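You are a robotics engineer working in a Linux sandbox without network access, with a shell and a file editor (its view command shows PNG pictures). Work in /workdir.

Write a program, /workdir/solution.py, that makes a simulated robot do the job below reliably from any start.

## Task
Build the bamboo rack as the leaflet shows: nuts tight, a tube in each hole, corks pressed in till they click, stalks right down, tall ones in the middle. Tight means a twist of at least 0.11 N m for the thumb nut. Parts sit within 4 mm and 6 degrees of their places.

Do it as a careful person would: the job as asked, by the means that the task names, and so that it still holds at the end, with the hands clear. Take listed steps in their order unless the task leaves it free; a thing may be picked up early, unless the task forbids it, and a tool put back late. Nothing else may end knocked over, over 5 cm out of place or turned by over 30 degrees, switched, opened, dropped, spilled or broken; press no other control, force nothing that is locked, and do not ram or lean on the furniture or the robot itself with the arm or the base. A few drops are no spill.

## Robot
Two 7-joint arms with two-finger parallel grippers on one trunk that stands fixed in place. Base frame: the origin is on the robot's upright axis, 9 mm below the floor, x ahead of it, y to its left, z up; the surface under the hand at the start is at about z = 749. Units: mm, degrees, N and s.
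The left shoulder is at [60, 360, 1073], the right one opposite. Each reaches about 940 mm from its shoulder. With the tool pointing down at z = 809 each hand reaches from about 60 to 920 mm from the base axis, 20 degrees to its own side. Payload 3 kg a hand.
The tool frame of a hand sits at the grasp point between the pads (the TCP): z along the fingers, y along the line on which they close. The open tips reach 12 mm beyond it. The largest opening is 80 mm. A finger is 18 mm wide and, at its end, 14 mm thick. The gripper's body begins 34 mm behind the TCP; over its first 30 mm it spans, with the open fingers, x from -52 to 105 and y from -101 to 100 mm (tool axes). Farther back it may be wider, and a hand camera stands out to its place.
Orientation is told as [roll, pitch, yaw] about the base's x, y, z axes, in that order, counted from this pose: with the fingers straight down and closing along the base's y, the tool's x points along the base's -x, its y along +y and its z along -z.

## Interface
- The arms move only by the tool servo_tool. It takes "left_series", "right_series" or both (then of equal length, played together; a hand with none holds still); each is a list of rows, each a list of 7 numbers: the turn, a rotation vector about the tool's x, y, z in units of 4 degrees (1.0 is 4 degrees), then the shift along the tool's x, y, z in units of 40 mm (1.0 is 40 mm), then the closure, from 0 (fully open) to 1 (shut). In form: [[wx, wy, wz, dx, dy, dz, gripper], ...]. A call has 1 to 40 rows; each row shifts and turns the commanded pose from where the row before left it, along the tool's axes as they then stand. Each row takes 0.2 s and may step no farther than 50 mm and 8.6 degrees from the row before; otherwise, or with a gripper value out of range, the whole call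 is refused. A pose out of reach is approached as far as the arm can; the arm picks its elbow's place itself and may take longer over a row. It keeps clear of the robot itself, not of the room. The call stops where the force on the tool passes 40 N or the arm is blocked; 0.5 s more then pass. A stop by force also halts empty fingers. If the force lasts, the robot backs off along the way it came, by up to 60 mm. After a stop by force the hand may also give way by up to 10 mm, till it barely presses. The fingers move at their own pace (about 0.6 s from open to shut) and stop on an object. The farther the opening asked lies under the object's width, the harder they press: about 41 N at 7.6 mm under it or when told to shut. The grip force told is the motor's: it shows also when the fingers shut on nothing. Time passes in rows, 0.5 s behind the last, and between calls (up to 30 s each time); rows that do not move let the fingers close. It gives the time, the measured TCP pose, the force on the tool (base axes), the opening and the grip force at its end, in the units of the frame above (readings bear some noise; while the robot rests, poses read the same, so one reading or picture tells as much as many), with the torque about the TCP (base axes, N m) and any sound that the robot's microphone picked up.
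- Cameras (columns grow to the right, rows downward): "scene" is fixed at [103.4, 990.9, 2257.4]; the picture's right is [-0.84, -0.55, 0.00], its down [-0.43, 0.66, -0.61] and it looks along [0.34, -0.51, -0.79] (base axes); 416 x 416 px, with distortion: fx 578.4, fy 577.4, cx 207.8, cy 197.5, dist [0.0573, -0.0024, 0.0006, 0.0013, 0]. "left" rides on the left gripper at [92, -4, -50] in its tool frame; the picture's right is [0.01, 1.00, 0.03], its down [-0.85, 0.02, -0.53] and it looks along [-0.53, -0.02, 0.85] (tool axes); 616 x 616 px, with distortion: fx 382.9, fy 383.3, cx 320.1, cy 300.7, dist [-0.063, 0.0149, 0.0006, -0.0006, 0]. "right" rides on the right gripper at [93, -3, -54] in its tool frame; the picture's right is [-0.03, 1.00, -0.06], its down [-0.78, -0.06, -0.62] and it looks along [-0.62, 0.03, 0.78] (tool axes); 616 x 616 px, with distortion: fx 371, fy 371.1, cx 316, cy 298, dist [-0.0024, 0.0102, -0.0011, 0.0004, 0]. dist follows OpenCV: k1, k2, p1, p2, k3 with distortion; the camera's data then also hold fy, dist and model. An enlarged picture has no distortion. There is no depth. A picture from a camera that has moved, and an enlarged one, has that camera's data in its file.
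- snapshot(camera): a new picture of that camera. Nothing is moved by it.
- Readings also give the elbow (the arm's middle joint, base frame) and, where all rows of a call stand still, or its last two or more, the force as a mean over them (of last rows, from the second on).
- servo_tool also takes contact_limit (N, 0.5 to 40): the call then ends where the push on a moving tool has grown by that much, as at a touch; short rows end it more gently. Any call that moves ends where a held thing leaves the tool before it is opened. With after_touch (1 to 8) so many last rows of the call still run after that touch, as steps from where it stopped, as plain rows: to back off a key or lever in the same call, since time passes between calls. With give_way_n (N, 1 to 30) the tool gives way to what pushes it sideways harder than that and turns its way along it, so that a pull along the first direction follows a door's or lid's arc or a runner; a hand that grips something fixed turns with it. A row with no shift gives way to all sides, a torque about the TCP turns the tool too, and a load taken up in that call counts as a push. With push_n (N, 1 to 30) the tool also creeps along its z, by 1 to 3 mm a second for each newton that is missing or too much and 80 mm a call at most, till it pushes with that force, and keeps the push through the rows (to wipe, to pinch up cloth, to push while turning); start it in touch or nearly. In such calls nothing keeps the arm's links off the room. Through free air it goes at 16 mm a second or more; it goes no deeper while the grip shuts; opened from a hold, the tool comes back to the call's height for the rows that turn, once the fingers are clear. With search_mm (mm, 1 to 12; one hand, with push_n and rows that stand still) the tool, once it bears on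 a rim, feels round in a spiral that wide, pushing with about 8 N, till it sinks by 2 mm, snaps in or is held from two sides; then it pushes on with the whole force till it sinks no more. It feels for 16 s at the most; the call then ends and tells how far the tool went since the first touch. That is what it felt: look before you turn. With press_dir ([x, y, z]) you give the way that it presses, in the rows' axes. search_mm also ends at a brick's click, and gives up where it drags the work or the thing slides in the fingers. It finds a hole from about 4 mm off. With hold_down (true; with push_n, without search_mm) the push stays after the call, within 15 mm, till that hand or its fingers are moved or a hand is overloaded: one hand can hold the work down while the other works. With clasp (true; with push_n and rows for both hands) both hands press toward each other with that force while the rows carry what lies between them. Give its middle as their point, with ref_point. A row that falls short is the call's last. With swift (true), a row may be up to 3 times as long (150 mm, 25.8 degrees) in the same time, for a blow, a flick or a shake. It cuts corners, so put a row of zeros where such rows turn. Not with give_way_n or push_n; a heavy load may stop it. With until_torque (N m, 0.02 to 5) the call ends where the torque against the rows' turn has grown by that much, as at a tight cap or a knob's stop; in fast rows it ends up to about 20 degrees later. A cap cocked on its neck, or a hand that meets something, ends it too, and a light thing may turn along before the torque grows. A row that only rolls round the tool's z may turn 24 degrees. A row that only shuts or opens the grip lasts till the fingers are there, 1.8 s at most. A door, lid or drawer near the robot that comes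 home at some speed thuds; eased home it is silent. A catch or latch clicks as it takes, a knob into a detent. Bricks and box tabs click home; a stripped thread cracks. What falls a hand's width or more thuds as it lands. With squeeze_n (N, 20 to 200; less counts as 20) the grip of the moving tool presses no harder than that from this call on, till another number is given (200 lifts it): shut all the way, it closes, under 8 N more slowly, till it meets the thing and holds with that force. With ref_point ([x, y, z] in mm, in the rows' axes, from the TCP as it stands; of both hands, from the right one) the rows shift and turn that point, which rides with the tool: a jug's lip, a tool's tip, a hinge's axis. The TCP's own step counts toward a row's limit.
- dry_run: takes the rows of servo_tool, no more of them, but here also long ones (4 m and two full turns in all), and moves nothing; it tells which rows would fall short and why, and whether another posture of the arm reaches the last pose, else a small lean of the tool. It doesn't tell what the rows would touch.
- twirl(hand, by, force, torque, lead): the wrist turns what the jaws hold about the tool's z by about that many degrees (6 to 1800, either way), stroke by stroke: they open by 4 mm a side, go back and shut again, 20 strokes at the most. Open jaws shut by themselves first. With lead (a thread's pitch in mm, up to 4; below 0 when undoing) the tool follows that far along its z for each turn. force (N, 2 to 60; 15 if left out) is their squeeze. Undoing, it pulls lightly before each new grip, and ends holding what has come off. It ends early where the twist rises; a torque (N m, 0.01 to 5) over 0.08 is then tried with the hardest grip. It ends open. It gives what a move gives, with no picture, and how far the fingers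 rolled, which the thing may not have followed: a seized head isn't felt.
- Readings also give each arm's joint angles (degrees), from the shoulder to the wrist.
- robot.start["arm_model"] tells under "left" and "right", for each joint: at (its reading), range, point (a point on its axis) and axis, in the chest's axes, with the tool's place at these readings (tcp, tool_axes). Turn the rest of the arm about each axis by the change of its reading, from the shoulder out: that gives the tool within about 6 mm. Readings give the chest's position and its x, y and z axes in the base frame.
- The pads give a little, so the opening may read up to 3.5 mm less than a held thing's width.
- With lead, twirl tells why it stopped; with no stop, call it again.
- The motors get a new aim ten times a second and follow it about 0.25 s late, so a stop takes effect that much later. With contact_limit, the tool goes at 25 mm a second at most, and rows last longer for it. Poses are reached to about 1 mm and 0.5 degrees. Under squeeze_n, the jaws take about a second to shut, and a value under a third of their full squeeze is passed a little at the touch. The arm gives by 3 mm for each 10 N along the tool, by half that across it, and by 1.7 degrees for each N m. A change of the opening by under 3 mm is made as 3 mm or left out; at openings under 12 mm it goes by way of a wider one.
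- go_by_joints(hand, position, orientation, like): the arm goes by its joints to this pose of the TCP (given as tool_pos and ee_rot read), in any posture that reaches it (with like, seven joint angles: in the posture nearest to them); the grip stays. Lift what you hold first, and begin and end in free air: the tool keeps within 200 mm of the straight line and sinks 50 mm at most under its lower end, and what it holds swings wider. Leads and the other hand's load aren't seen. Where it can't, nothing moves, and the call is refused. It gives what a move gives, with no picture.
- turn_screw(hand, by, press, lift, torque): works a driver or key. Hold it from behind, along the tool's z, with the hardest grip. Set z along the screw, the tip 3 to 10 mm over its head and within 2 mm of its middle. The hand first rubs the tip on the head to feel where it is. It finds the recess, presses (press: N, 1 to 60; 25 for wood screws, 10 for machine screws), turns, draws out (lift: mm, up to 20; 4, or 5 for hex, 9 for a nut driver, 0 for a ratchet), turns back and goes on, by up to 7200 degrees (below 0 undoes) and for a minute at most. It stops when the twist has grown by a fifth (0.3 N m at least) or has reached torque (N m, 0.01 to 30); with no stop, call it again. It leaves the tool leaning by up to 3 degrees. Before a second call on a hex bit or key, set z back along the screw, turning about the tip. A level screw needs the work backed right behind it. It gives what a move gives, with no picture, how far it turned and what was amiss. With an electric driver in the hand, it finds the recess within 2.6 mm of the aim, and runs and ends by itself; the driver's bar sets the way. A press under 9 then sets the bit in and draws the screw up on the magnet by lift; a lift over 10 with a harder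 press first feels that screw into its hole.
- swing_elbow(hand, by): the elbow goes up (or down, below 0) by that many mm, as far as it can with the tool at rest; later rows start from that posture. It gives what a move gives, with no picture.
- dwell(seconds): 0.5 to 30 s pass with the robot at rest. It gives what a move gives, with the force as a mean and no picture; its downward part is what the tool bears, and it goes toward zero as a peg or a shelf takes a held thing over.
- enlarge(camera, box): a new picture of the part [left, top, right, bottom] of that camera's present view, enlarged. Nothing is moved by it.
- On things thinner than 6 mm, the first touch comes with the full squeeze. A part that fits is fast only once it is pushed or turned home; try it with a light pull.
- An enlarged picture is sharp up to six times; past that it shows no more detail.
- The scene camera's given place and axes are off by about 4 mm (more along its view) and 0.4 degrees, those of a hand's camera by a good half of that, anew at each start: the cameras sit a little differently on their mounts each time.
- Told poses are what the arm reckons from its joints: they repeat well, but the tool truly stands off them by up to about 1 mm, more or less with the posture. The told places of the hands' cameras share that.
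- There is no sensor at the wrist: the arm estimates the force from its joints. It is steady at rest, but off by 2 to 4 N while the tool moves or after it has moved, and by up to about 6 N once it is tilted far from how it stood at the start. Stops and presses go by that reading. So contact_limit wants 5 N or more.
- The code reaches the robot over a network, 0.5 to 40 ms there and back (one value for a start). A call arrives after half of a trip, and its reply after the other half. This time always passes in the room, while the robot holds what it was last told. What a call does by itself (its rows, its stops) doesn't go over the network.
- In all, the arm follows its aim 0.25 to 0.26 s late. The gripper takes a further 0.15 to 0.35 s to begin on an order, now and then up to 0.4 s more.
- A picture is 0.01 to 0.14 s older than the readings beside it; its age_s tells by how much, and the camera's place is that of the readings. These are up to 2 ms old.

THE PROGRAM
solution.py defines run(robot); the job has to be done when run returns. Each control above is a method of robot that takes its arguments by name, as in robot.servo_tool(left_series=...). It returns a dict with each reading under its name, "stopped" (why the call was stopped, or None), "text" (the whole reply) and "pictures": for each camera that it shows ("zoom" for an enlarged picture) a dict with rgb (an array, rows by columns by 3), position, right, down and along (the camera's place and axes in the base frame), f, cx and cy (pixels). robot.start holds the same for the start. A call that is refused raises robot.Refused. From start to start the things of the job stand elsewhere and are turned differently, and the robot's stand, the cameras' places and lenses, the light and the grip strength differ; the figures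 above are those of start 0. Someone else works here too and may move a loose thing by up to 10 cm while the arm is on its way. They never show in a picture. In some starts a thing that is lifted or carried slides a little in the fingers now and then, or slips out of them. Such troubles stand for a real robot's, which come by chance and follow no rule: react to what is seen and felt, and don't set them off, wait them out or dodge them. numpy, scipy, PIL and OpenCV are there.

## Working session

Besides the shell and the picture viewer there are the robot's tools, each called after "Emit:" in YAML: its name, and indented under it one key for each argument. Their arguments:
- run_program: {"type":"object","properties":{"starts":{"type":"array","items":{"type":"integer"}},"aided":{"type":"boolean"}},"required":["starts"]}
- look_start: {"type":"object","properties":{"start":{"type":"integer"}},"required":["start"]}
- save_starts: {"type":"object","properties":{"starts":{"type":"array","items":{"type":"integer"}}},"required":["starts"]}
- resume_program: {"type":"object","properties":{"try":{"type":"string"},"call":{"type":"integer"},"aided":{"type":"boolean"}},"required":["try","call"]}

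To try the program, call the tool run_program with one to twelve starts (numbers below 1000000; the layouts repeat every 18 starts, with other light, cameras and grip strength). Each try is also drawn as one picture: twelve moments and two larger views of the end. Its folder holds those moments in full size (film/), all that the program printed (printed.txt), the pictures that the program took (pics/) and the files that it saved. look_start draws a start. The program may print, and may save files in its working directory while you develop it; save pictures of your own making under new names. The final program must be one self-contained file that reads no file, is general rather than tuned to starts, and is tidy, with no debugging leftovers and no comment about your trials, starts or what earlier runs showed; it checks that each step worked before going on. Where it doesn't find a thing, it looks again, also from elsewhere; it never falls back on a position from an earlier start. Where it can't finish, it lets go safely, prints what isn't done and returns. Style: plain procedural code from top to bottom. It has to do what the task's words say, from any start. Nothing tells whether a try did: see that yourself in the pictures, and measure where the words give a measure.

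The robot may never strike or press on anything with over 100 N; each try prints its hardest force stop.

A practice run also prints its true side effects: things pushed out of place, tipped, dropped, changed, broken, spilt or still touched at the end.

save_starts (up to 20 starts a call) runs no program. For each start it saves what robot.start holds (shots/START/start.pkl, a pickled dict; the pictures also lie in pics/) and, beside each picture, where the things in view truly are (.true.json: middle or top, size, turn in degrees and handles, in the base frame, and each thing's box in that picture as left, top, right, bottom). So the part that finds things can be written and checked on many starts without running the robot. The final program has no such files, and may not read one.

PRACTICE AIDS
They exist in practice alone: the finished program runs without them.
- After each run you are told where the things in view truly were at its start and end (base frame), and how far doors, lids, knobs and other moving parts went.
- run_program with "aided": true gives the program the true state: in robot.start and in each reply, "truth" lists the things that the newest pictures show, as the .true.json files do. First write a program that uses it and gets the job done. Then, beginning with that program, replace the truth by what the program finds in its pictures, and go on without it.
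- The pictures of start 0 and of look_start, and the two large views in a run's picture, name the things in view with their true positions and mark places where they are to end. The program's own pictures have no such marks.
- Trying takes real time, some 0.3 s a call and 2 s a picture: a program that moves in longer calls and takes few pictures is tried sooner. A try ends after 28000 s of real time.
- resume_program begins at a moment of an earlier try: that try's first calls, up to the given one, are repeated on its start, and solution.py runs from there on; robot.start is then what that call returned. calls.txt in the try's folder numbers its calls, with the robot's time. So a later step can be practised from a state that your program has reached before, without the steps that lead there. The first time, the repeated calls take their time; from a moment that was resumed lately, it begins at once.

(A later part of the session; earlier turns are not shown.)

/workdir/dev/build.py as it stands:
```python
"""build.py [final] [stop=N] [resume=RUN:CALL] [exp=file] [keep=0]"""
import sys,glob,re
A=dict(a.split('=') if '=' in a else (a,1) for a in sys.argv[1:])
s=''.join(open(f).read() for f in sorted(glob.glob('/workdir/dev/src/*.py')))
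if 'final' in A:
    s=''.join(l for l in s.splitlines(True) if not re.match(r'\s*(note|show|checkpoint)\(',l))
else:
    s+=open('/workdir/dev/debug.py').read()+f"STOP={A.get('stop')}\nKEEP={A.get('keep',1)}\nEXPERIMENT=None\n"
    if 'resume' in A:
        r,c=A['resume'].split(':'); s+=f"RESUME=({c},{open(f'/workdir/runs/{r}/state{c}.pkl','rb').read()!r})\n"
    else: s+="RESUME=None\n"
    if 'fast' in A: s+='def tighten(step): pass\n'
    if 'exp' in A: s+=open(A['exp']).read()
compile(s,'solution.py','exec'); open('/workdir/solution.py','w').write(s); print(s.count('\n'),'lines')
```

```bash
cd /workdir/dev; cat src/80_steps.py
```

```text
# ---------------------------------------------------------------- the job

def lower(hand, goal, limit):
    """Lowers the tool to a pose, slowly at first and at last, until it is there or meets something."""
    depth = max(tool(hand)[2, 3] - goal[2, 3], 0)
    heights = np.unique(np.clip(np.r_[0:6:2, 6:depth - 12:5, depth - np.arange(2, 13, 2)], 0, depth))
    if not follow(hand, [shifted(goal, UP * height) for height in heights[::-1]], contact_limit=limit):
        now.aim[hand] = at_height(goal, tool(hand)[2, 3])


def pick_up(plan):
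    """Looks at the part once more from close by, takes it and lifts it clear."""
    hand, part = plan.hand, plan.pick.body
    travel(hand, gateway(part, plan.pick.pose), plan.pick.width)
    view = look(hand)
    seen, now.unsure = sighted(part, [view]), True
    note("sighted", part.kind, seen.score, difference(part.pose, seen.pose))
    show("pick", [view], [seen])
    if seen.score < 0.36:
        now.parts, now.vain = [other for other in now.parts if other is not part], now.vain + [middle_of(part)]
        raise Setback(f"the {part.kind} is not where it was")
    grasp = seen.pose @ inverse(part.pose) @ plan.pick.pose
    follow(hand, [backed(grasp, 35)], pace=15, rest=0)
    if not follow(hand, [backed(grasp, way) for way in (6, 4, 2, 0)], pace=5, contact_limit=8):
        note("touched", miss(hand, grasp))
        if miss(hand, grasp) > 4:
            raise Setback(f"something is in the way of the {part.kind}")
        follow(hand, [shifted(grasp, UP)], pace=5)
    set_jaws(hand, 0, squeeze_n=20 if part.kind in STEM else 200)
    if not -4.5 < opening(hand) - plan.grip.width < 2:
        set_jaws(hand, plan.pick.width)
        raise Setback(f"the jaws missed the {part.kind}")
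    now.held = Record(hand=hand, kind=part.kind, width=opening(hand), tries=0, pose=inverse(tool(hand)) @ grasp @ inverse(plan.grip.pose))
    now.held.pose[1, 3] = inverse(plan.grip.pose)[1, 3]
    now.parts, now.unsure = [other for other in now.parts if other is not part], False
    if part.kind != "base":
        follow(hand, [shifted(tool(hand), UP * way) for way in (5, 15, 30, 48)])
        check_hold(hand)


def release(hand, width):
    set_jaws(hand, width)
    now.held = None
    follow(hand, [backed(tool(hand), APPROACH)], pace=20)


def slide_base(plan):
    """Pinches the base between a hole and its edge and slides it to where the arms reach all of it."""
    pick_up(plan)
    follow(plan.hand, [shifted(plan.put.pose, UP)], pace=12)
    pose = held_part().pose
    now.base = thing("base", pose_of([*pose[:2, 3], now.table], turn(UP, heading(pose[:3, 0]))))
    release(plan.hand, plan.put.width)
    seen = sighted(now.base, [look(plan.hand)])
    note("slid", seen.score, difference(now.base.pose, seen.pose) * [1, 1, 1, 57, 57, 57])
    now.base, now.unsure = (seen, False) if seen.score > 0.6 else (now.base, True)


def set_down(put):
    hand = now.held.hand
    travel(hand, gateway(put.body, put.pose))
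    lower(hand, shifted(put.pose, -UP * 0.5), 6)
    now.parts.append(thing(now.held.kind, put.body.pose))
    release(hand, put.width)


def put_aside():
    """Sets the held part down at a free place, as gently as the way it lies in the fingers allows."""
    spots = free_spots(held_part())
    for drop in (0, 4, 8, 16, 32):
        if put := plan_put([placed(spot, shifted(spot.pose, UP * drop)) for spot in spots]):
            now.unsure |= drop > 0
            return set_down(put)
    raise Setback(f"there is no place for the {now.held.kind}")


def search_hold(views):
    """Finds roughly how the held part lies in the fingers."""
    hand, part, group = tool(now.held.hand), held_part(), rack()
    shifts = grid(span(8, 0.7), [0], span(10, 0.7)) @ hand[:3, :3].T
    angles = span(12, 1.5) if part.kind not in PROUD else span(30 * (now.held.tries > 1), 3)
    swings = [thing(part.kind, hand @ pose_of(0, turn(Y_AXIS, angle)) @ now.held.pose) for angle in angles]
    match = np.array([scores([body], views, shifts, group) for body in swings])
    match -= 0.004 * (np.linalg.norm(shifts, axis=1) + np.minimum(abs(angles), 12)[:, None])
    swing, shift = np.unravel_index(match.argmax(), match.shape)
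    now.held.pose = inverse(hand) @ shifted(swings[swing].pose, shifts[shift])


def measure_hold(views, step):
    """Fits the held part, the rack and the part that is to take it in to the views, and notes where they are."""
    hand, host = tool(now.held.hand), host_of(step)
    in_fingers = (hand, (1.5, 0.7, 1.5), (0.5, 0.5 if step[0] in PROUD else 2, 0.5))
    on_table = (now.base.pose, (2, 2, 0.7), (0, 0, 0.5))
    (part,), others = fit([[held_part()], rack()], [in_fingers, on_table], views, (1.5, 0.8))
    base, rack_score = others[0], scores(others, views, others=[part])[0]
    taker = others.pop(list(now.mounted).index(host) + 1 if host else 0)
    loose = taker.kind in ("tube", "cork")
    if loose:
        taker, shifts = placed(taker, base.pose @ on_base(*host[1:])), grid(span(3, 0.5), span(3, 0.5), [0])
        taker.pose = shifted(taker.pose, shifts[scores([taker], views, shifts, [part, *others], 1.5).argmax()])
    play = (entry_of(step), (1, 1, 0.3), (1.0 * loose, 1.0 * loose, 0))
    (part,), (taker,) = fit([[part], [taker]], [in_fingers, play], views, (1.2, 0.8, 0.5, 0.3), others, 1.5)
    part.score = scores([part], views, others=[taker, *others])[0]
    note("measured", part.score, difference(now.held.pose, inverse(hand) @ part.pose) * [1, 1, 1, 57, 57, 57], "rack", rack_score, difference(now.base.pose, base.pose)[[0, 1, 2, 5]] * [1, 1, 1, 57], "host", scores([taker], views, others=[part, *others])[0], (to_world(taker.pose, UP * length_of(taker.kind)) - to_world(base.pose @ on_base(*host[1:]), UP * length_of(taker.kind))) if host else "")
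    show("align", views, [part, taker, *others])
    if rack_score < 0.3:
        now.unsure = True
        raise Setback("the rack is not where it was")
    now.held.pose, now.base = inverse(hand) @ part.pose, base if host else taker
    if host:
        now.mounted[host] = inverse(base.pose) @ taker.pose
    return part.score


def side_views(step, work):
    """Views of the held part over its seat. The free hand looks from two sides if the holding one cannot see the seat."""
    hand, spots, length = now.held.hand, mouths(step), length_of(step[0])
    views = [look(hand)]
    in_the_way = views[0].hands + [with_leaves(held_part())] * (step[0] != "tube")
    shown = look_up(views[0].free, project(views[0], spots)) * ~hidden(spots, views[0].pose[:3, 3], in_the_way)
    for _ in range(1 if shown.all() and now.held.tries == 1 else 2):
        watch(OTHER[hand], spots, [tool(hand), *work], views[-1].pose[:3, 3])
        views += [look(OTHER[hand], spot + UP * length / 8, 42 + length / 6) for spot in spots]
    return register(views, [held_part()])


def line_up(step, work):
    """Brings the held part upright and exactly over its seat; gives the tool's pose at which its foot meets the rack."""
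    hand, kind = now.held.hand, step[0]
    for _ in range(3):
        views = side_views(step, work)
        search_hold(views)
        clear = measure_hold(views, step) > 0.27
        part, entry = held_part().pose, entry_of(step)
        if kind == "rail":
            entry = entry @ pose_of(0, turn(UP, 0 if entry[:3, 0] @ part[:3, 0] > 0 else 180))
        else:
            entry[:3, :3] = turn_onto(part[:3, 2], UP) @ part[:3, :3]
        error, goal = difference(part, entry), entry @ inverse(now.held.pose)
        note("error", error * [1, 1, 1, 57, 57, 57])
        near = clear and np.hypot(*error[:2]) < 5 and np.degrees(np.linalg.norm(error[3:])) < 2.5
        follow(hand, [shifted(goal, UP * HOVER / (1 + near))], pace=10)
        check_hold(hand)
        if near:
            return goal
    raise Setback(f"the {kind} would not line up")


def wiggle(hand, home, reach):
    """Presses a part that has caught on a rim lightly down and circles it, wider and wider, to let it slip in."""
    pressing = at_height(home, tool(hand)[2, 3] - 1.7)
    spiral = [reach * min(1, angle / 720) * turn(UP, angle)[:, 0] for angle in range(0, 1000, 45)]
    follow(hand, [shifted(pressing, aside) for aside in (*spiral, 0)], pace=10, rest=0)


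def dab(hand, home, reach):
    """Dabs a cork down at places all round until it slips in; circling it would only drag its loose tube along."""
    for k in range(1, 13):
        caught, aside = tool(hand)[2, 3] - home[2, 3], reach * np.sqrt(k / 30) * turn(UP, 137.5 * k)[:, 0]
        if caught > 2.4:
            over = shifted(home, aside + UP * (caught + 2.2))
            follow(hand, [at_height(now.aim[hand], over[2, 3]), over], pace=6, rest=0)
            follow(hand, [shifted(home, aside + UP)], pace=2, rest=0)


def mount(put):
    """Takes the held part to its seat, lowers it in, wiggling it where it catches, and sees that it is there."""
    hand, step = now.held.hand, put.body.step
    kind, depth = step[0], put.body.hover - HOVER
    now.held.tries += 1
    travel(hand, gateway(put.body, put.pose))
    home, now.clicked = shifted(line_up(step, [put.pose, backed(put.pose, APPROACH)]), -UP * depth), False
    for reach in (1.2, 1.6, 2.0, None):
        lower(hand, shifted(home, -UP * 1.2), 9)
        short = tool(hand)[2, 3] - home[2, 3]
        note("inserted", difference(home, tool(hand)))
        if short < 2.7 or opening(hand) < now.held.width - 5 or (kind in GRIP_HEIGHTS and short < 20 and not reach):
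            break
        if not reach or (kind in STEM and short > depth - 6):
            follow(hand, [shifted(home, UP * (depth + HOVER))], pace=6)
            raise Setback(f"the {kind} would not go in")
        dab(hand, home, reach) if kind == "cork" else wiggle(hand, home, reach)
    if kind == "cork":
        click_in(hand)
    release(hand, put.width)
    now.unsure = not judge(step, close_ups(hand, step))


def close_ups(hand, step):
    """Views of a step's place from the hand over it and from the watching one."""
    kind, middle = step[0], middle_of(thing(step[0], now.base.pose @ on_base(*step[1:])))
    return register([look(hand), look(OTHER[hand], middle, 150 if kind == "rail" else 35 + length_of(kind) / 2)])


def inspect(hand, step):
    """Where a mounted part stands and how far it rises above its place; it no longer counts as mounted if it has gone."""
    seen = seen_at(step, close_ups(hand, step))
    if seen.rise > PROUD[step[0]] + 4:
        del now.mounted[step]
        now.unfastened, now.unsure = None, True
        raise Setback(f"a {step[0]} has left its place")
    return seen


def click_in(hand):
    """Presses on a cork harder and harder until it clicks or the fingers slide down it, then eases off."""
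    start = tool(hand)
    for _ in range(12):
        if not now.clicked and now.read[hand + "_contact_force"][2] < 31 and miss(hand, start) < 6:
            follow(hand, [shifted(now.aim[hand], -2 * UP)], pace=1.5, rest=0)
    follow(hand, [at_height(now.aim[hand], tool(hand)[2, 3] - 0.5)], pace=4)


def go_over(step, height, width):
    """Brings the handier tool, pointing down, over a mounted part, for work that high above its foot; gives the hand."""
    part = thing(step[0], pose_of((now.base.pose @ now.mounted[step] @ on_base(0, PROUD[step[0]]))[:3, 3]))
    grip = Record(pose=pose_of(UP * height, tool_axes()), width=width)
    around = [body for body in obstacles() if np.linalg.norm(body.pose[:3, 3] - part.pose[:3, 3]) > 10]
    ways = [(easiest(stance, around), hand) for hand in HANDS for stance in stances(hand, part, [grip])]
    ways = [(way.cost + miss(hand, way.pose) / 100, hand, way.pose) for way, hand in ways if way.cost < np.inf]
    if not ways:
        now.unsure = True
        raise Setback(f"a {step[0]} is out of reach")
    _, hand, pose = min(ways)
    travel(hand, backed(pose, 22), width and width + 10)
    work = [pose @ pose_of(0, turn(UP, spin)) for spin in (range(0, 360, 45) if step[0] == "nut" else (0,))]
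    watch(OTHER[hand], part.pose[None, :3, 3], work, camera_at(hand, tool(hand)).pose[:3, 3])
    return hand


def upright_over(hand, part, height):
    """The tool's pose, turned as it is and pointing straight down, at a height above a part's foot."""
    return pose_of(part.pose[:3, 3] + UP * height, tool_axes(yaw=now.read[hand + "_ee_rot"][2]))


def press_cork(step):
    """Presses a cork in with the shut fingertips until it clicks."""
    height = length_of("cork") + 12
    hand, now.clicked = go_over(step, height, 0), False
    touch = upright_over(hand, inspect(hand, step), height)
    lower(hand, backed(touch, -2), 8)
    click_in(hand)
    follow(hand, [backed(touch, 30)], pace=15)
    if not now.clicked and inspect(hand, step).rise > 1:
        raise Setback("a cork would not click")


def track_rack(hand, step):
    """Takes a hand off a nut and finds the rack again; gives the angle by which the rack has turned along with the nut."""
    set_jaws(hand, 34)
    follow(hand, [backed(tool(hand), 24)], pace=12)
    views, start = [look(hand), look(OTHER[hand])], now.base.pose
    guesses = [start @ on_base(step[1], 0) @ pose_of(0, turn(UP, -angle)) @ on_base(-step[1], 0) for angle in (0, 7, 14)]
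    base = best_of([sighted(thing("base", guess), views, all_but(now.base), 12) for guess in guesses])[0]
    note("tracked", base.score, difference(start, base.pose)[[0, 1, 5]] * [1, 1, 57])
    if base.score < 0.45:
        now.unsure = True
        raise Setback("the rack has moved")
    now.base = base
    return -np.degrees(difference(start, base.pose)[5])


def wrench(hand):
    """Turns a seated nut on a little with the hardest grip; gives the twist, which is what falls away as the jaws open."""
    set_jaws(hand, 0, squeeze_n=200)
    follow(hand, [now.aim[hand] @ pose_of(0, turn(UP, angle)) for angle in (2.5, 5, 7.5)])
    loaded = now.read[hand + "_wrist_torque"][2]
    set_jaws(hand, 30)
    note("twist", float(loaded - now.read[hand + "_wrist_torque"][2]))
    return loaded - now.read[hand + "_wrist_torque"][2]


def tighten(step):
    """Twirls a nut down its rod with a light grip, then wrenches it until it has twice been felt to be tight."""
    grip = next(way for way in grips("nut") if way.lean == 0)
    hand, seated, felt = go_over(step, grip.pose[2, 3], grip.width), 0, 0
    for _ in range(14):
        nut = inspect(hand, step)
        follow(hand, [backed(upright_over(hand, nut, grip.pose[2, 3]), way) for way in (15, 0)], pace=5, contact_limit=9)
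        if seated and nut.rise < 2.5:
            for _ in range(3):
                felt += felt < 2 and wrench(hand) > TWIST
            seated -= 1
            if felt + (track_rack(hand, step) > 2.5) >= 2:
                return
            continue
        if seated and nut.rise > 4:
            call("twirl", hand=hand, by=-120, torque=0.08)
        seated = 3 if call("twirl", hand=hand, by=1800, lead=PITCH, torque=0.08)["stopped"] else 0
        track_rack(hand, step)
    raise Setback("a nut would not go tight")


def advance():
    """Does the next thing that the job needs."""
    seats = open_seats()
    checkpoint([seat.step for seat in seats])
    if not now.scenery:
        survey()
    elif now.unsure:
        take_stock()
    elif now.unfastened:
        (tighten if now.unfastened[0] == "nut" else press_cork)(now.unfastened)
        now.unfastened = None
    elif now.held:
        put = now.held.tries < 4 and plan_put(seats)
        mount(put) if put else put_aside()
    elif not now.mounted and (plan := plan_base()):
        slide_base(plan)
    else:
        now.unsure = True
        plan = plan_step(seats)
        now.unsure = False
        note("plan", plan.pick.body.kind, plan.hand, "lean", plan.grip.lean, plan.grip.pose[:3, 3], "pick", plan.pick.pose, plan.pick.width, plan.pick.cost, "put", plan.put.pose, plan.put.width, plan.put.cost, hasattr(plan.put.body, "step"))
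        pick_up(plan)
        (mount if hasattr(plan.put.body, "step") else set_down)(plan.put)


def undone():
    """What the job still lacks, and how often."""
    lacking = [f"{step[0]} not in its place" for step in STEPS if step not in now.mounted]
    return Counter(lacking + ([f"{now.unfastened[0]} not fast"] if now.unfastened else []))


def build():
    """Works until the job is done or no longer gets on; then lets go and takes the hands away."""
    fruitless, fewest = 0, len(STEPS)
    while undone() and fruitless < PATIENCE:
        try:
            advance()
        except (Setback, now.robot.Refused) as setback:
            print("Trying again:", setback)
            note("SETBACK", setback)
            now.setbacks += 1
        fruitless += 1
        if sum(undone().values()) < fewest:
            fruitless, now.setbacks, fewest = 0, 0, sum(undone().values())
    with suppress(Setback, now.robot.Refused):
        if now.held:
            put_aside()
    for hand in HANDS:
        with suppress(Setback, now.robot.Refused):
            retire(hand)
    lacking = "; ".join(f"{count} x {what}" for what, count in undone().items())
    print(f"Not done: {lacking}" if lacking else "The rack is built.")


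def run(robot):
    start = robot.start
    vars(now).update(robot=robot, read=dict(start), arms=start["arm_model"], closure=dict.fromkeys(HANDS, 0.0),
                     chest=pose_of(start["chest position"], np.transpose(start["chest axes"])), scale=1.0, table=745.0,
                     camera_error=dict.fromkeys(HANDS, np.eye(4)), scenery=[], rests=[], parts=[], vain=[], mounted={},
                     held=None, unfastened=None, unsure=False, clicked=False, setbacks=0, chance=np.random.default_rng(0))
    now.base = thing("base", pose_of([700, 0, now.table]))
    now.aim = {hand: tool(hand) for hand in HANDS}
    now.lens = {hand: make_view(start["pictures"][hand], hand, []) for hand in HANDS}
    now.camera = {hand: inverse(tool(hand)) @ now.lens[hand].pose for hand in HANDS}
    build()
```

```bash
cd /workdir/dev; cat src/70_moves.py; cat debug.py; cat sm.py; cat ck.py
```

```text
# ---------------------------------------------------------------- moving and looking

def rest_pose(hand):
    """Where a hand waits: aside, or over its half of the table if it holds something."""
    if load_of(hand):
        return drawn_in(hand, pose_of([680, now.base.pose[1, 3] + 340 * SIDE[hand], now.table + 370], tool_axes()))
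    return pose_of([380, SIDE[hand] * 520, 1150], tool_axes())


def passes(hand, way):
    """Whether a way keeps clear of the other arm."""
    other = OTHER[hand]
    bodies = arm_bodies(other, tool(other), joints(other)) + ([with_leaves(held_part())] if load_of(other) else [])
    margin = clearance(*arm_skin(hand, tool(hand), joints(hand), 80, load_of(hand)), bodies, 45) - 8
    return all(clearance(*arm_skin(hand, pose, angles, 80, load_of(hand)), bodies, margin) >= margin for pose, angles in way)


def retire(hand):
    if miss(hand, rest_pose(hand)) > 20:
        travel(hand, rest_pose(hand))


def straighten(hand, pose, posture):
    """Puts an arm that has drifted out of its posture back into it, high over a pose."""
    height = np.array([now.table + 380])
    follow(hand, [ladder(hand, tool(hand), joints(hand), height)[0][0]])
    high, posture = ladder(hand, pose, posture, height)[0]
    with suppress(now.robot.Refused):
        call("go_by_joints", hand=hand, position=high[:3, 3].tolist(), orientation=orientation_of(high), like=posture.tolist())


def travel(hand, goal, width=None, make_room=True):
    """Takes a hand through free air to a pose; the other arm makes room first."""
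    over, down = route(hand, goal, max(opening(hand), width or 0))
    if make_room and not passes(hand, over + down):
        travel(OTHER[hand], rest_pose(OTHER[hand]), make_room=False)
    follow(hand, [pose for pose, _ in over], rest=0)
    check_hold(hand)
    if miss(hand, over[-1][0]) > 15 or abs(joints(hand) - over[-1][1]).max() > 45:
        note("drifted", miss(hand, over[-1][0]), joints(hand), over[-1][1])
        straighten(hand, *over[-1])
        down = sum(route(hand, goal, max(opening(hand), width or 0)), [])
    follow(hand, [pose for pose, _ in down], width, rest=max(1, 4 - len(down)))
    check_hold(hand)
    if miss(hand, goal) > 5:
        raise Setback("the arm fell short")


def check_hold(hand):
    """Raises a setback if what the hand held has left it."""
    if load_of(hand) and opening(hand) < now.held.width - 5:
        kind, now.held, now.unsure = now.held.kind, None, True
        raise Setback(f"the {kind} slipped out")


def look(hand, point=None, radius=0):
    """A view from a hand's camera; with a point, enlarged to that many mm around it."""
    hands = [gripper(tool(h), opening(h)) for h in HANDS]
    if point is None:
        return make_view(now.robot.snapshot(camera=hand)["pictures"][hand], hand, hands)
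    lens = camera_at(hand, tool(hand))
    half = np.clip(radius / pixel_size(lens, point), lens.size / 12, lens.size / 2 - 1)
    middle = np.clip(project(lens, point), half, lens.size - half)
    box = np.r_[middle - half, middle + half].astype(int).tolist()
    return make_view(now.robot.enlarge(camera=hand, box=box)["pictures"]["zoom"], hand, hands)


def camera_at(hand, pose):
    return placed(now.lens[hand], pose @ now.camera[hand] @ now.camera_error[hand])


def look_from(hand, point, azimuth, elevation, distance):
    pose = drawn_in(hand, view_pose(hand, np.array(point, float), azimuth, elevation, distance))
    travel(hand, shifted(pose, UP * max(0, now.table + 290 - pose[2, 3])), 80)
    return look(hand)


def find_base():
    """Looks over the table until the base shows; gives its rough place and the views taken."""
    views = []
    for aside, hand in product((0, 250, -250), HANDS):
        aim = np.array([710, 80 + aside + 60 * SIDE[hand], now.table])
        views.append(look_from(hand, aim, -35 * SIDE[hand], 55, 520))
        found = [board for view in views[-2:] for board in find_boards("base", [view], aim, (250, 400), [now.table], True)]
        if hand == HANDS[-1] and found and best_of(found)[0].score > 0.6:
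            return best_of(found)[0], views
    raise Setback("the base is nowhere to be seen")


def mat_middle(hand):
    return np.array([740, now.middle + 290 * SIDE[hand], now.table])


def overview():
    """Views of the table from many sides, taken by the free hands."""
    views = []
    for hand in HANDS[::-1]:
        if not load_of(hand):
            retire(OTHER[hand])
            views += [look_from(hand, mat_middle(hand) + SIDE[hand] * aside * Y_AXIS, SIDE[hand] * azimuth, elevation, distance)
                      for aside, azimuth, elevation, distance in SURVEY]
    return views


def survey():
    """Looks at the whole table, calibrates the cameras on it and finds everything."""
    now.base, views = find_base()
    now.middle = now.base.pose[1, 3]
    views += overview()
    points = calibrate(views)
    now.scale = now.base.scale
    base, shifts = thing("base", now.base.pose), grid(span(24, 2), span(24, 2), span(30, 2))
    base = placed(base, shifted(base.pose, shifts[scores([base], views, shifts, spacing=8.0).argmax()]))
    now.base = refined(base, views, 4, (0, 0, 3), spacing=4.0, resize=True)
    if now.base.score < 0.5:
        raise Setback("the base is not where it seemed to be")
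    now.table = now.base.pose[2, 3]
    centre, reach = np.array([780, now.base.pose[1, 3], now.table]), (300, 640)
    now.parts = [rail for rail in find_boards("rail", views, centre, reach, [now.table + 17.5], True)[:1] if rail.score > 0.6]
    now.scale = now.parts[0].scale if now.parts else now.scale
    now.base = refined(thing("base", now.base.pose), views, 1, (0, 0, 1), spacing=4.0)
    now.table_edge = find_table_edge(views, now.base.pose[:3, 3])
    now.scenery = find_leaflet(points, views)
    for holder, hand in (("tube holder", "left"), ("stalk holder", "right")):
        mat = find_mat(holder, views, mat_middle(hand))
        now.scenery += mat
        now.rests += [thing("rests", body.pose) for body in mat[:holder == "tube holder"]]
    for kind in ("short stalk", "tube", "cork", "sleeve", "nut"):
        find_missing(kind, views, centre, reach)
    note("survey", now.scale, now.table, [(body.kind, body.pose, body.score) for body in all_but()])
    show("survey", views[3:7:3] + views[9:13:3], all_but())


def missing(kind):
    """How many parts of a kind are unaccounted for; both kinds of stalk count together."""
    kinds = STEM if kind in STEM else (kind,)
    known = [part.kind for part in now.parts] + [name for name, _, _ in now.mounted]
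    return sum(step[0] in kinds for step in STEPS) - sum(name in kinds for name in known)


def find_missing(kind, views, centre, reach):
    if missing(kind) > 0 and kind == "rail":
        heights = now.table + np.array([17.5, 0, 8, 22, 13])
        now.parts += [rail for rail in find_boards(kind, views, centre, reach, heights)[:1] if rail.score > 0.55]
    elif missing(kind) > 0:
        now.parts += (find_long if kind in HOLDER else find_small)(kind, views, centre, reach, all_but(), missing(kind))


def sighted(body, views, others=None, reach=8.0):
    """A resting body, found again near where it was."""
    others, middle = others or all_but(body), pose_of(middle_of(body))
    shifts = grid(span(reach, 0.7), span(reach, 0.7), [0])
    yaws = span(4, 1.0) if body.kind in ("base", "rail") or tilt(body.pose) > 20 else [0]
    turned = [placed(body, middle @ pose_of(0, turn(UP, yaw)) @ inverse(middle) @ body.pose) for yaw in yaws]
    match = np.array([scores([one], views, shifts, others, 3.0) for one in turned]) - 0.002 * np.linalg.norm(shifts, axis=1)
    yaw, shift = np.unravel_index(match.argmax(), match.shape)
    body = placed(body, shifted(turned[yaw].pose, shifts[shift]))
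    body = fit([[body]], [(middle, (2, 2, 0.3), (0, 0, 2))], views, (1.5, 0.8, 0.5, 0.3), others)[0][0]
    body.score = scores([body], views, others=others)[0]
    return body


def true_up(view, others, sideways):
    """Turns a view a little so that it shows the rack at the right height, and with sideways also at the right place."""
    shifts = grid(span(5, 0.5), span(7, 0.5), [0])
    for _ in range(2):
        points = shown_edges(view, rack(), 2.5, others)[0]
        match = scores(rack(), [view], shifts @ view.pose[:3, :3].T, others, 2.5) - 0.025 * np.linalg.norm(shifts, axis=1)
        if len(points) > 20:
            right, down, _ = shifts[match.argmax()] / to_local(view.pose, points)[:, 2].mean()
            view.pose = view.pose @ advanced(np.eye(4), np.array([0, 0, 0, down, -right * sideways, 0]))
            note("trued", shifts[match.argmax()][:2], float(match.max())) if abs(shifts[match.argmax()]).max() > 1 else None


def register(views, others=()):
    """Finds the rack roughly in the working hand's view and the watching hand's, whose aim may be a little off."""
    shifts, start = grid(span(6, 0.5), span(6, 0.5), [0]), now.base
    match = scores(rack(), views[:1], shifts, others)
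    plain = match.max() > 0.55 and len(shown_edges(views[0], rack(), 2.0, others)[0]) > 200
    if plain:
        now.base = placed(start, shifted(start.pose, shifts[match.argmax()]))
    for view in views[1:]:
        true_up(view, others, plain)
    if not plain:
        now.base = placed(start, shifted(start.pose, shifts[scores(rack(), views, shifts, others).argmax()]))
    note("registered", plain, float(match.max()), difference(start.pose, now.base.pose)[:2])
    return views


def find_rack(views):
    """Finds the rack again, also if it has been moved."""
    base = sighted(now.base, views)
    if base.score < 0.5:
        kind, height = ("rail", RAIL_FOOT) if ("rail", 0, RAIL_FOOT) in now.mounted else ("base", 0)
        for board in find_boards(kind, views, now.base.pose[:3, 3], (250, 250), [now.table + height * now.scale])[:1]:
            yaw = heading(board.pose[:3, 0] * np.sign(board.pose[:3, 0] @ now.base.pose[:3, 0]))
            now.base = thing("base", pose_of([*board.pose[:2, 3], now.table], turn(UP, yaw))) if board.score > 0.35 else now.base
        base = sighted(now.base, views)
    note("rack", base.score, base.pose)
    if base.score < 0.4:
        raise Setback("the rack is nowhere to be seen")
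    now.base = base


def seen_at(step, views):
    """The part of a step as the views show it in its place or above that, with how far it rises above it."""
    others = [now.base] + [body for other, body in zip(now.mounted, rack()[1:]) if other != step]
    depth = ENTRY[step[0]] - step[2]
    part = thing(step[0], entry_of(step) @ on_base(0, -depth))
    shifts = grid(span(3, 0.75), span(3, 0.75), np.r_[np.arange(-2, 9, 0.5), np.arange(9, depth + 2)])
    match = scores([part], views, shifts, others) - np.minimum(0.003 * np.linalg.norm(shifts, axis=1), 0.05)
    seen = placed(part, shifted(part.pose, shifts[match.argmax()]))
    seen = refined(seen, views, 1, 1, others, reaches=(1.2, 0.8, 0.5, 0.3))
    seen.rise = seen.pose[2, 3] - part.pose[2, 3] if seen.score > 0.35 else np.inf
    note("in place", step, seen.score, difference(part.pose, seen.pose) * [1, 1, 1, 57, 57, 57])
    show("check", views[:3], [seen] + others)
    return seen


def judge(step, views):
    """Counts the part of a step as mounted, or as loose if it is stuck above its place; tells whether it shows at all."""
    seen = seen_at(step, views)
    if seen.rise < 3 + PROUD.get(step[0], 0) and tilt(seen.pose) < (1 if step[0] == "rail" else 5):
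        now.mounted[step] = inverse(now.base.pose) @ entry_of(step) @ on_base(0, step[2] - ENTRY[step[0]])
        fast = step[0] not in PROUD or (step[0] == "cork" and now.clicked and seen.rise < 1.3)
        now.unfastened = None if fast else step
    elif seen.rise < np.inf:
        now.parts.append(seen)
    return seen.rise < np.inf


def take_stock():
    """Looks at the table anew and brings what is known of the rack and the loose parts up to date."""
    views = overview()
    find_rack(views)
    if not now.held:
        now.parts = [seen for seen in [sighted(part, views, reach=3.0) for part in now.parts] if seen.score > 0.42]
        for seat in open_seats():
            if missing(seat.kind) > 0:
                judge(seat.step, views)
        for kind in ("rail", "short stalk", "tube", "cork", "sleeve", "nut"):
            find_missing(kind, views, np.array([740, now.middle, now.table]), (340, 640))
    note("stock", [(body.kind, body.pose, body.score) for body in now.parts])
    show("stock", views[1::3], all_but())
    now.unsure = False


def watch(hand, spots, work, eye):
    """Puts a hand where its camera sees some spots from another side than an eye does.

    The other hand is to work there in the given poses.
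    """
    other, point = OTHER[hand], spots.mean(0)
    worker = [body for pose, angles in zip(work, solve(other, np.array(work), joints(other))[0])
              for body in arm_bodies(other, pose, angles)]
    marks = np.vstack([spots - 10 * UP, spots + 8 * UP])
    opaque = [body for body in obstacles() if body.kind in (*STEM, "cork") and distance_to(body, spots).min() > 5]
    poses = [tool(hand)] + [view_pose(hand, point, *place) for place in product(range(0, 360, 15), (20, 32), (340, 420, 520))]
    angles, costs = postures(hand, poses)
    for k in np.flatnonzero(np.isfinite(costs)):
        lens = camera_at(hand, poses[k])
        toward = point - lens.pose[:3, 3]
        unseen = abs(project(lens, marks) / lens.size - 0.5).max(1) > 0.42
        unseen |= hidden(marks, lens.pose[:3, 3], opaque + [worker[0], gripper(poses[k], 80)])
        costs[k] += (24 * unseen.mean() + 10 * (unit(toward * [1, 1, 0]) @ unit(point - eye)) ** 2
                     + np.linalg.norm(toward) / 150 + (k > 0) * (1.5 + abs(angles[k] - joints(hand)).max() / 100))
    for k in np.argsort(costs)[:np.isfinite(costs).sum()]:
        skin = arm_skin(hand, poses[k], angles[k], 80)
        if clearance(*skin, obstacles(), 30) >= 30 and clearance(*skin, worker, 55) >= 55:
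            if k == 0 or passes(hand, sum(route(hand, poses[k], 80), [])):
                note("watch", hand, k, costs[k], poses[k])
                return travel(hand, poses[k], 80) if k else None
    retire(hand)



# ================= development aids (not part of the final program)
import pickle, time, traceback, os
_LOG = open("log.txt", "w"); _T0 = time.time(); _N = [0, 0]
def _f(v):
    if isinstance(v, np.ndarray) and v.shape == (4, 4):
        e = Rotation.from_matrix(v[:3, :3]).as_matrix()
        return "<%s z%s x%s>" % (_f(v[:3, 3]), _f(np.round(e[:, 2], 2) + 0), int(heading(e[:, 0])))
    if isinstance(v, (list, tuple, np.ndarray)): return "[" + " ".join(_f(x) for x in v) + "]"
    if isinstance(v, (float, np.floating)): return ("%.2f" % v if abs(v) < 10 else "%.1f" % v).rstrip("0").rstrip(".")
    return str(v)
def note(*a):
    _LOG.write("%4d %5.0f #%d " % (time.time() - _T0, getattr(now, "read", {}).get("time_s", 0), _N[0]) + " ".join(_f(x) for x in a) + "\n"); _LOG.flush()
def show(tag, views, bodies):
    ims = []
    for view in views:
        im = view.rgb.copy()
        for b in bodies:
            P, _ = shown_edges(view, [b], max(.5, 6 * pixel_size(view, b.pose[:3, 3])), [o for o in bodies if o is not b])
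            for u in project(view, P): cv2.circle(im, (int(u[0] * 8), int(u[1] * 8)), 5, (255, 0, 255), -1, cv2.LINE_AA, 3)
        ims.append(im[::-1, ::-1])
    _N[1] += 1
    cv2.imwrite("d%03d_%s.jpg" % (_N[1], tag), np.hstack(ims)[..., ::-1]); note("pic", _N[1], tag)
    if KEEP: pickle.dump(dict(scale=now.scale, views=[dict(jpg=cv2.imencode(".jpg", v.rgb, [1, 97, cv2.IMWRITE_JPEG_SAMPLING_FACTOR, cv2.IMWRITE_JPEG_SAMPLING_FACTOR_444])[1], pose=v.pose, f=v.f, centre=v.centre, hand=v.hand, hands=v.hands) for v in views], bodies=bodies, state=_state()), open("d%03d.pkl" % _N[1], "wb"))
def _state():
    s = {k: v for k, v in vars(now).items() if k != "robot"}
    s["read"] = {k: v for k, v in s["read"].items() if k != "pictures"}
    s["lens"] = {h: Record(f=v.f, centre=v.centre, size=v.size, pose=v.pose) for h, v in s["lens"].items()}
    return s
class _Stop(BaseException): pass
def checkpoint(*a):
    note("=====", *a); pickle.dump(_state(), open("state%d.pkl" % _N[0], "wb"))
    if STOP is not None and len(now.mounted) >= STOP: raise _Stop
class _Robot:
    def __init__(s, r): s.r = r; s.start = r.start; s.Refused = r.Refused
    def __getattr__(s, name):
        def f(**k):
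            try: r = getattr(s.r, name)(**k)
            except s.r.Refused as e: _N[0] += 1; note("REFUSED", name, e); raise
            _N[0] += 1
            if name not in ("snapshot", "enlarge"):
                h = k.get("hand") or ("left" if "left_series" in k else "right")
                extra = [l for l in r["text"].split("\n") if l and not l.startswith(("left_", "right_", "chest", "time_s")) and "joints allow" not in l and "stops so far" not in l]
                _LOG.write("     %5.0f #%d . %s %s %s %s -> %s F%s w%s %s\n" % (r.get("time_s", 0), _N[0], name[:5], h[0], len(k.get(h + "_series", [])), _f([(a, b) for a, b in k.items() if "series" not in a and a != "hand"]), _f(r.get(h + "_tool_pos")) + " e" + _f(np.round(r[h + "_tool_pos"] - now.aim[h][:3, 3], 1)), _f(r.get(h + "_contact_force")), r.get(h + "_grip_width"), " | ".join(extra).replace("the force on the tool changed by as much as was asked; the commanded pose now lies on the row's line, as far along as the tool got", "CONTACT")))
            if "truth" in r and getattr(now, "unfastened", None) and now.unfastened[0] == "nut":
                T = r["truth"]; T = T["things"] if isinstance(T, dict) else T
                _LOG.write("       TRUTH " + " ".join("%s %s y%s" % (t["name"][-4:], _f(t["centre"]), t["yaw"]) for t in T if t["name"] in ("thumb nut", "rack base")) + "\n")
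            return r
        return f
_run = run
def run(robot):
    try:
        if RESUME:
            vars(now).update(vain=[], setbacks=0, chance=np.random.default_rng(0)); vars(now).update(pickle.loads(RESUME[1])); _N[0] = RESUME[0]; now.robot = _Robot(robot); now.read.update(robot.start)
            (EXPERIMENT or build)()
        else: _run(_Robot(robot))
    except _Stop: pass
    except Exception: note(traceback.format_exc()); print("CRASH", traceback.format_exc()[-600:])
    note("END")
"""sm.py RUN : one compact line per part"""
import sys,glob,re
jam=0
for f in sorted(glob.glob(f'/workdir/runs/{sys.argv[1]}*/log.txt')):
    print('\n==',f.split('/')[-2],end=' ')
    for l in open(f):
        if "TRUTH" in l: continue
        m=re.match(r'\s*(\d+)?\s+(\d+) #(\d+) (.*)',l)
        if not m: print(l.rstrip()[:150]); continue
        n,t=m[3],m[4]; w=t.split(); nums=lambda s:[float(x) for x in re.findall(r'-?\d+\.?\d*',s)]
        if w[0]=='plan': print('\n#%s %s %s%s'%(n,re.sub(r' lean ',' l',t[5:t.index('[')]).replace('left','L').replace('right','R').strip(),'h%d'%nums(t[t.index('['):])[2],'' if w[-1]=='True' else ' RELAY'),end=' ')
        elif w[0]=='sighted': v=nums(t); print('s%.2f'%v[0]+('(%.0f,%.0f)'%(v[1],v[2]) if abs(v[1])+abs(v[2])>3 else ''),end=' ')
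        elif w[0]=='measured': v=nums(t); print('m%.2f/%.2f/%.2f'%(v[0],v[7],v[12])+('(slid %s)'%v[1:7] if max(map(abs,v[1:7]))>2.5 else ''),end=' ')
        elif w[0]=='inserted': print('i%.1f'%nums(t)[2]+('#'+n if nums(t)[2]>2.7 or jam else ''),end=' '); jam=nums(t)[2]>2.7
        elif w[0]=='in': v=nums(t); print('p%.2f/%.1f'%(v[2],v[5]),end=' ')
        elif w[0]=='drifted': print('~',end=' ')
        elif w[0]=='inserted' and 0: pass
        elif w[0] in('SETBACK','route','touched','REFUSED','slid','rack'): print('['+(t[:90] if w[0] in ('SETBACK','REFUSED') else ' '.join(w[:3]))+' #'+n+']',end=' ')
        elif w[0]=='tracked': v=nums(t); print('T%.2f'%v[0]+('(%.0f,%.0f,%.1f)'%tuple(v[1:4]) if max(map(abs,v[1:4]))>2 else ''),end=' ')
        elif w[0]=='twist': print('q%.2f'%nums(t)[0],end=' ')
        elif w[0]=='stock': print('[stock %d]'%t.count('<'),end=' ')
        elif w[0]=='survey': print('[survey %d]'%t.count('<'),end=' ')
        elif w[0]=='END': print('\nEND real',m[1],'sim',m[2])
        elif w[0]=='.':
            if 'rolled' in t: print('tw%d'%nums(t[t.index('rolled'):])[0]+('!' if 'stopped' in t else ''),end=' ')
            if 'heard' in t: print('<'+t[t.index('heard')+7:].split('|')[0].strip()+' #'+n+'>',end=' ')
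            if 'passed its limit' in t: print('[FORCE %d #%s]'%(nums(t[t.index('passed its'):])[0],n),end=' ')
            elif 'stopped in' in t and 'CONTACT' not in t and 'sank' not in t: print('[%s #%s]'%(t[t.index('stopped in')+28:][:70],n),end=' ')
import sys,glob,re
for d in sorted(sum([glob.glob(f'/workdir/runs/{r}*') for r in sys.argv[1:]],[])):
    L=open(d+'/log.txt').read().split('\n'); kind=None; out=[]
    for i,l in enumerate(L):
        m=re.search(r' plan (\w+) (\w+) lean (\S+)',l)
        if ' plan ' in l: kind=m and m[1]; tag=m and m[2][0]+m[3]
        if kind!='cork': continue
        if ' pic ' in l and 'align' in l: pic=l.split()[4]
        if ' error ' in l: print('\n',d[-11:],tag,'pic',pic,'err',l.split('error ')[1][:34],end=' '); first=True
        if ' inserted ' in l:
            print('I',' '.join(l.split('inserted [')[1].split()[:3]),('F'+re.search(r' F(\[.*?\])',L[i-1])[1]) if first else '',end=' '); first=False
```

```bash
cd /workdir/dev; python3 build.py keep=1; df -h /workdir | tail -1; du -sh /workdir/runs
```

```text
2018 lines
/dev/vda        252G  4.8G   77G   6% /
3.0G	/workdir/runs
```

Emit:
run_program:
  starts: [72,75,78]

```text
start 72: the program ran to its end; ended at 1687 s after 833 calls; force stops 0; side effects: ps tube3 broken; picture: runs/032_start72/film.png
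truly, at the start (base frame, mm): rack base middle [686.0, 72.0, 795.0], turned -23.0 degrees; brass sleeve middle [567.0, 345.0, 774.0], turned 100.0 degrees; brass sleeve middle [654.0, 415.0, 782.0], turned 37.0 degrees; tube rail middle [719.0, 314.0, 771.0], turned 80.0 degrees; glass tube middle [783.0, 453.0, 806.0], turned 14.0 degrees; glass tube middle [862.0, 408.0, 806.0], turned -32.0 degrees; glass tube middle [846.0, 302.0, 806.0], turned 81.0 degrees; glass tube middle [759.0, 270.0, 806.0], turned 90.0 degrees; short bamboo stalk middle [793.0, -134.0, 764.0], turned -43.0 degrees; tall bamboo stalk middle [653.0, -131.0, 764.0], turned 40.0 degrees; tall bamboo stalk middle [792.0, -384.0, 764.0], turned 69.0 degrees; short bamboo stalk middle [796.0, -276.0, 847.0], turned 99.0 degrees; thumb nut middle [618.0, -114.0, 756.0], turned -15.0 degrees; thumb nut middle [645.0, -285.0, 763.0], turned -169.0 degrees; cork middle [698.0, -149.0, 767.0], turned -20.0 degrees; cork middle [669.0, -249.0, 767.0], turned 90.0 degrees
truly, at the end (base frame, mm): rack base middle [654.0, 38.0, 795.0], turned -64.0 degrees; brass sleeve middle [603.0, 141.0, 795.0], turned 82.0 degrees; brass sleeve middle [705.0, -66.0, 795.0], turned -9.0 degrees; tube rail middle [655.0, 37.0, 825.0], turned -64.0 degrees; glass tube middle [643.0, 59.0, 810.0], turned -26.0 degrees; glass tube middle [667.0, 14.0, 810.0], turned -65.0 degrees; glass tube middle [-910.0, -11804.0, -60034.0], turned -152.0 degrees; glass tube middle [621.0, 106.0, 810.0], turned 80.0 degrees; short bamboo stalk middle [793.0, -134.0, 764.0], turned -43.0 degrees; tall bamboo stalk middle [654.0, -142.0, 764.0], turned 45.0 degrees; tall bamboo stalk middle [792.0, -384.0, 764.0], turned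 69.0 degrees; short bamboo stalk middle [796.0, -276.0, 847.0], turned 99.0 degrees; thumb nut middle [705.0, -66.0, 835.0], turned -122.0 degrees; thumb nut middle [603.0, 141.0, 835.0], turned 22.0 degrees; cork middle [698.0, -149.0, 767.0], turned -20.0 degrees; cork middle [669.0, -249.0, 767.0], turned 90.0 degrees
Trying again: the tube slipped out
Trying again: the tube slipped out
Trying again: no tube can be taken
Trying again: no tube can be taken
Trying again: no tube can be taken
Trying again: no tube can be taken
Trying again: no tube can be taken
Trying again: no tube can be taken
Trying again: no tube can be taken
Trying again: no tube can be taken
Trying again: no tube can be taken
Not done: 1 x tube not in its place; 4 x cork not in its place; 2 x short stalk not in its place; 2 x tall stalk not in its place

start 75: the program ran to its end; ended at 3283 s after 1808 calls; force stops 1, the hardest at 40 N; side effects: none; picture: runs/032_start75/film.png
truly, at the start (base frame, mm): rack base middle [650.0, 34.0, 791.0], turned 57.0 degrees; brass sleeve middle [864.0, 223.0, 771.0], turned -62.0 degrees; brass sleeve middle [816.0, 333.0, 779.0], turned -172.0 degrees; tube rail middle [685.0, 382.0, 769.0], turned 91.0 degrees; glass tube middle [754.0, 498.0, 802.0], turned 140.0 degrees; glass tube middle [831.0, 425.0, 795.0], turned 128.0 degrees; glass tube middle [818.0, 369.0, 802.0], turned -151.0 degrees; glass tube middle [779.0, 233.0, 795.0], turned -76.0 degrees; short bamboo stalk middle [783.0, -115.0, 840.0], turned -135.0 degrees; tall bamboo stalk middle [818.0, -241.0, 856.0], turned -165.0 degrees; tall bamboo stalk middle [819.0, -361.0, 763.0], turned -104.0 degrees; short bamboo stalk middle [780.0, -200.0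, 840.0], turned -1.0 degrees; thumb nut middle [584.0, -123.0, 754.0], turned -97.0 degrees; thumb nut middle [610.0, -237.0, 762.0], turned 56.0 degrees; cork middle [663.0, -140.0, 765.0], turned 168.0 degrees; cork middle [711.0, -176.0, 765.0], turned -152.0 degrees
truly, at the end (base frame, mm): rack base middle [639.0, 24.0, 791.0], turned 84.0 degrees; brass sleeve middle [650.0, 133.0, 792.0], turned -125.0 degrees; brass sleeve middle [629.0, -84.0, 792.0], turned -78.0 degrees; tube rail middle [640.0, 24.0, 819.0], turned 84.0 degrees; glass tube middle [647.0, 97.0, 806.0], turned 70.0 degrees; glass tube middle [632.0, -47.0, 806.0], turned 60.0 degrees; glass tube middle [638.0, -1.0, 806.0], turned -171.0 degrees; glass tube middle [641.0, 48.0, 806.0], turned -115.0 degrees; short bamboo stalk middle [647.0, 97.0, 849.0], turned 177.0 degrees; tall bamboo stalk middle [641.0, 48.0, 864.0], turned -125.0 degrees; tall bamboo stalk middle [821.0, -357.0, 762.0], turned -103.0 degrees; short bamboo stalk middle [633.0, -47.0, 849.0], turned 40.0 degrees; thumb nut middle [629.0, -85.0, 829.0], turned -33.0 degrees; thumb nut middle [650.0, 132.0, 829.0], turned 79.0 degrees; cork middle [632.0, -47.0, 854.0], turned 153.0 degrees; cork middle [641.0, 48.0, 854.0], turned -162.0 degrees
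Trying again: a cork would not click
Trying again: the cork is not where it was
Trying again: the arm fell short
Trying again: the cork would not go in
Trying again: the cork would not go in
Trying again: the cork would not go in
Trying again: the cork would not go in
Trying again: the cork would not go in
Trying again: the cork would not go in
Trying again: the cork would not go in
Trying again: no tall stalk can be taken
Trying again: no tall stalk can be taken
Trying again: no tall stalk can be taken
Trying again: no tall stalk can be taken
Trying again: no tall stalk can be taken
Trying again: no tall stalk can be taken
Trying again: no tall stalk can be taken
Trying again: no tall stalk can be taken
Trying again: no tall stalk can be taken
Not done: 1 x tall stalk not in its place

start 78: the program ran to its end; ended at 1297 s after 597 calls; force stops 0; side effects: none; picture: runs/032_start78/film.png
truly, at the start (base frame, mm): rack base middle [717.0, -61.0, 778.0], turned 21.0 degrees; brass sleeve middle [600.0, 94.0, 756.0], turned 40.0 degrees; brass sleeve middle [586.0, 225.0, 764.0], turned 32.0 degrees; tube rail middle [701.0, 250.0, 754.0], turned -96.0 degrees; glass tube middle [868.0, 381.0, 781.0], turned -170.0 degrees; glass tube middle [794.0, 271.0, 789.0], turned -88.0 degrees; glass tube middle [832.0, 210.0, 789.0], turned 162.0 degrees; glass tube middle [877.0, 99.0, 781.0], turned -38.0 degrees; short bamboo stalk middle [791.0, -225.0, 746.0], turned 160.0 degrees; tall bamboo stalk middle [772.0, -367.0, 847.0], turned 121.0 degrees; tall bamboo stalk middle [832.0, -501.0, 742.0], turned 94.0 degrees; short bamboo stalk middle [809.0, -313.0, 830.0], turned 71.0 degrees; thumb nut middle [623.0, -277.0, 746.0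], turned -119.0 degrees; thumb nut middle [593.0, -348.0, 746.0], turned 128.0 degrees; cork middle [739.0, -227.0, 750.0], turned 42.0 degrees; cork middle [688.0, -312.0, 750.0], turned 155.0 degrees
truly, at the end (base frame, mm): rack base middle [654.0, -51.0, 778.0], turned 80.0 degrees; brass sleeve middle [633.0, -166.0, 778.0], turned 18.0 degrees; brass sleeve middle [675.0, 63.0, 778.0], turned 11.0 degrees; tube rail middle [654.0, -51.0, 807.0], turned -101.0 degrees; glass tube middle [650.0, -77.0, 793.0], turned 129.0 degrees; glass tube middle [667.0, 25.0, 793.0], turned -138.0 degrees; glass tube middle [658.0, -26.0, 793.0], turned 121.0 degrees; glass tube middle [639.0, -128.0, 793.0], turned 1.0 degrees; short bamboo stalk middle [639.0, -128.0, 839.0], turned -152.0 degrees; tall bamboo stalk middle [658.0, -26.0, 856.0], turned 160.0 degrees; tall bamboo stalk middle [650.0, -77.0, 856.0], turned 103.0 degrees; short bamboo stalk middle [667.0, 25.0, 839.0], turned -109.0 degrees; thumb nut middle [633.0, -166.0, 818.0], turned -1.0 degrees; thumb nut middle [675.0, 63.0, 818.0], turned -85.0 degrees; cork middle [650.0, -77.0, 844.0], turned 52.0 degrees; cork middle [658.0, -26.0, 844.0], turned -172.0 degrees
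Trying again: the tall stalk slipped out
The rack is built.
```

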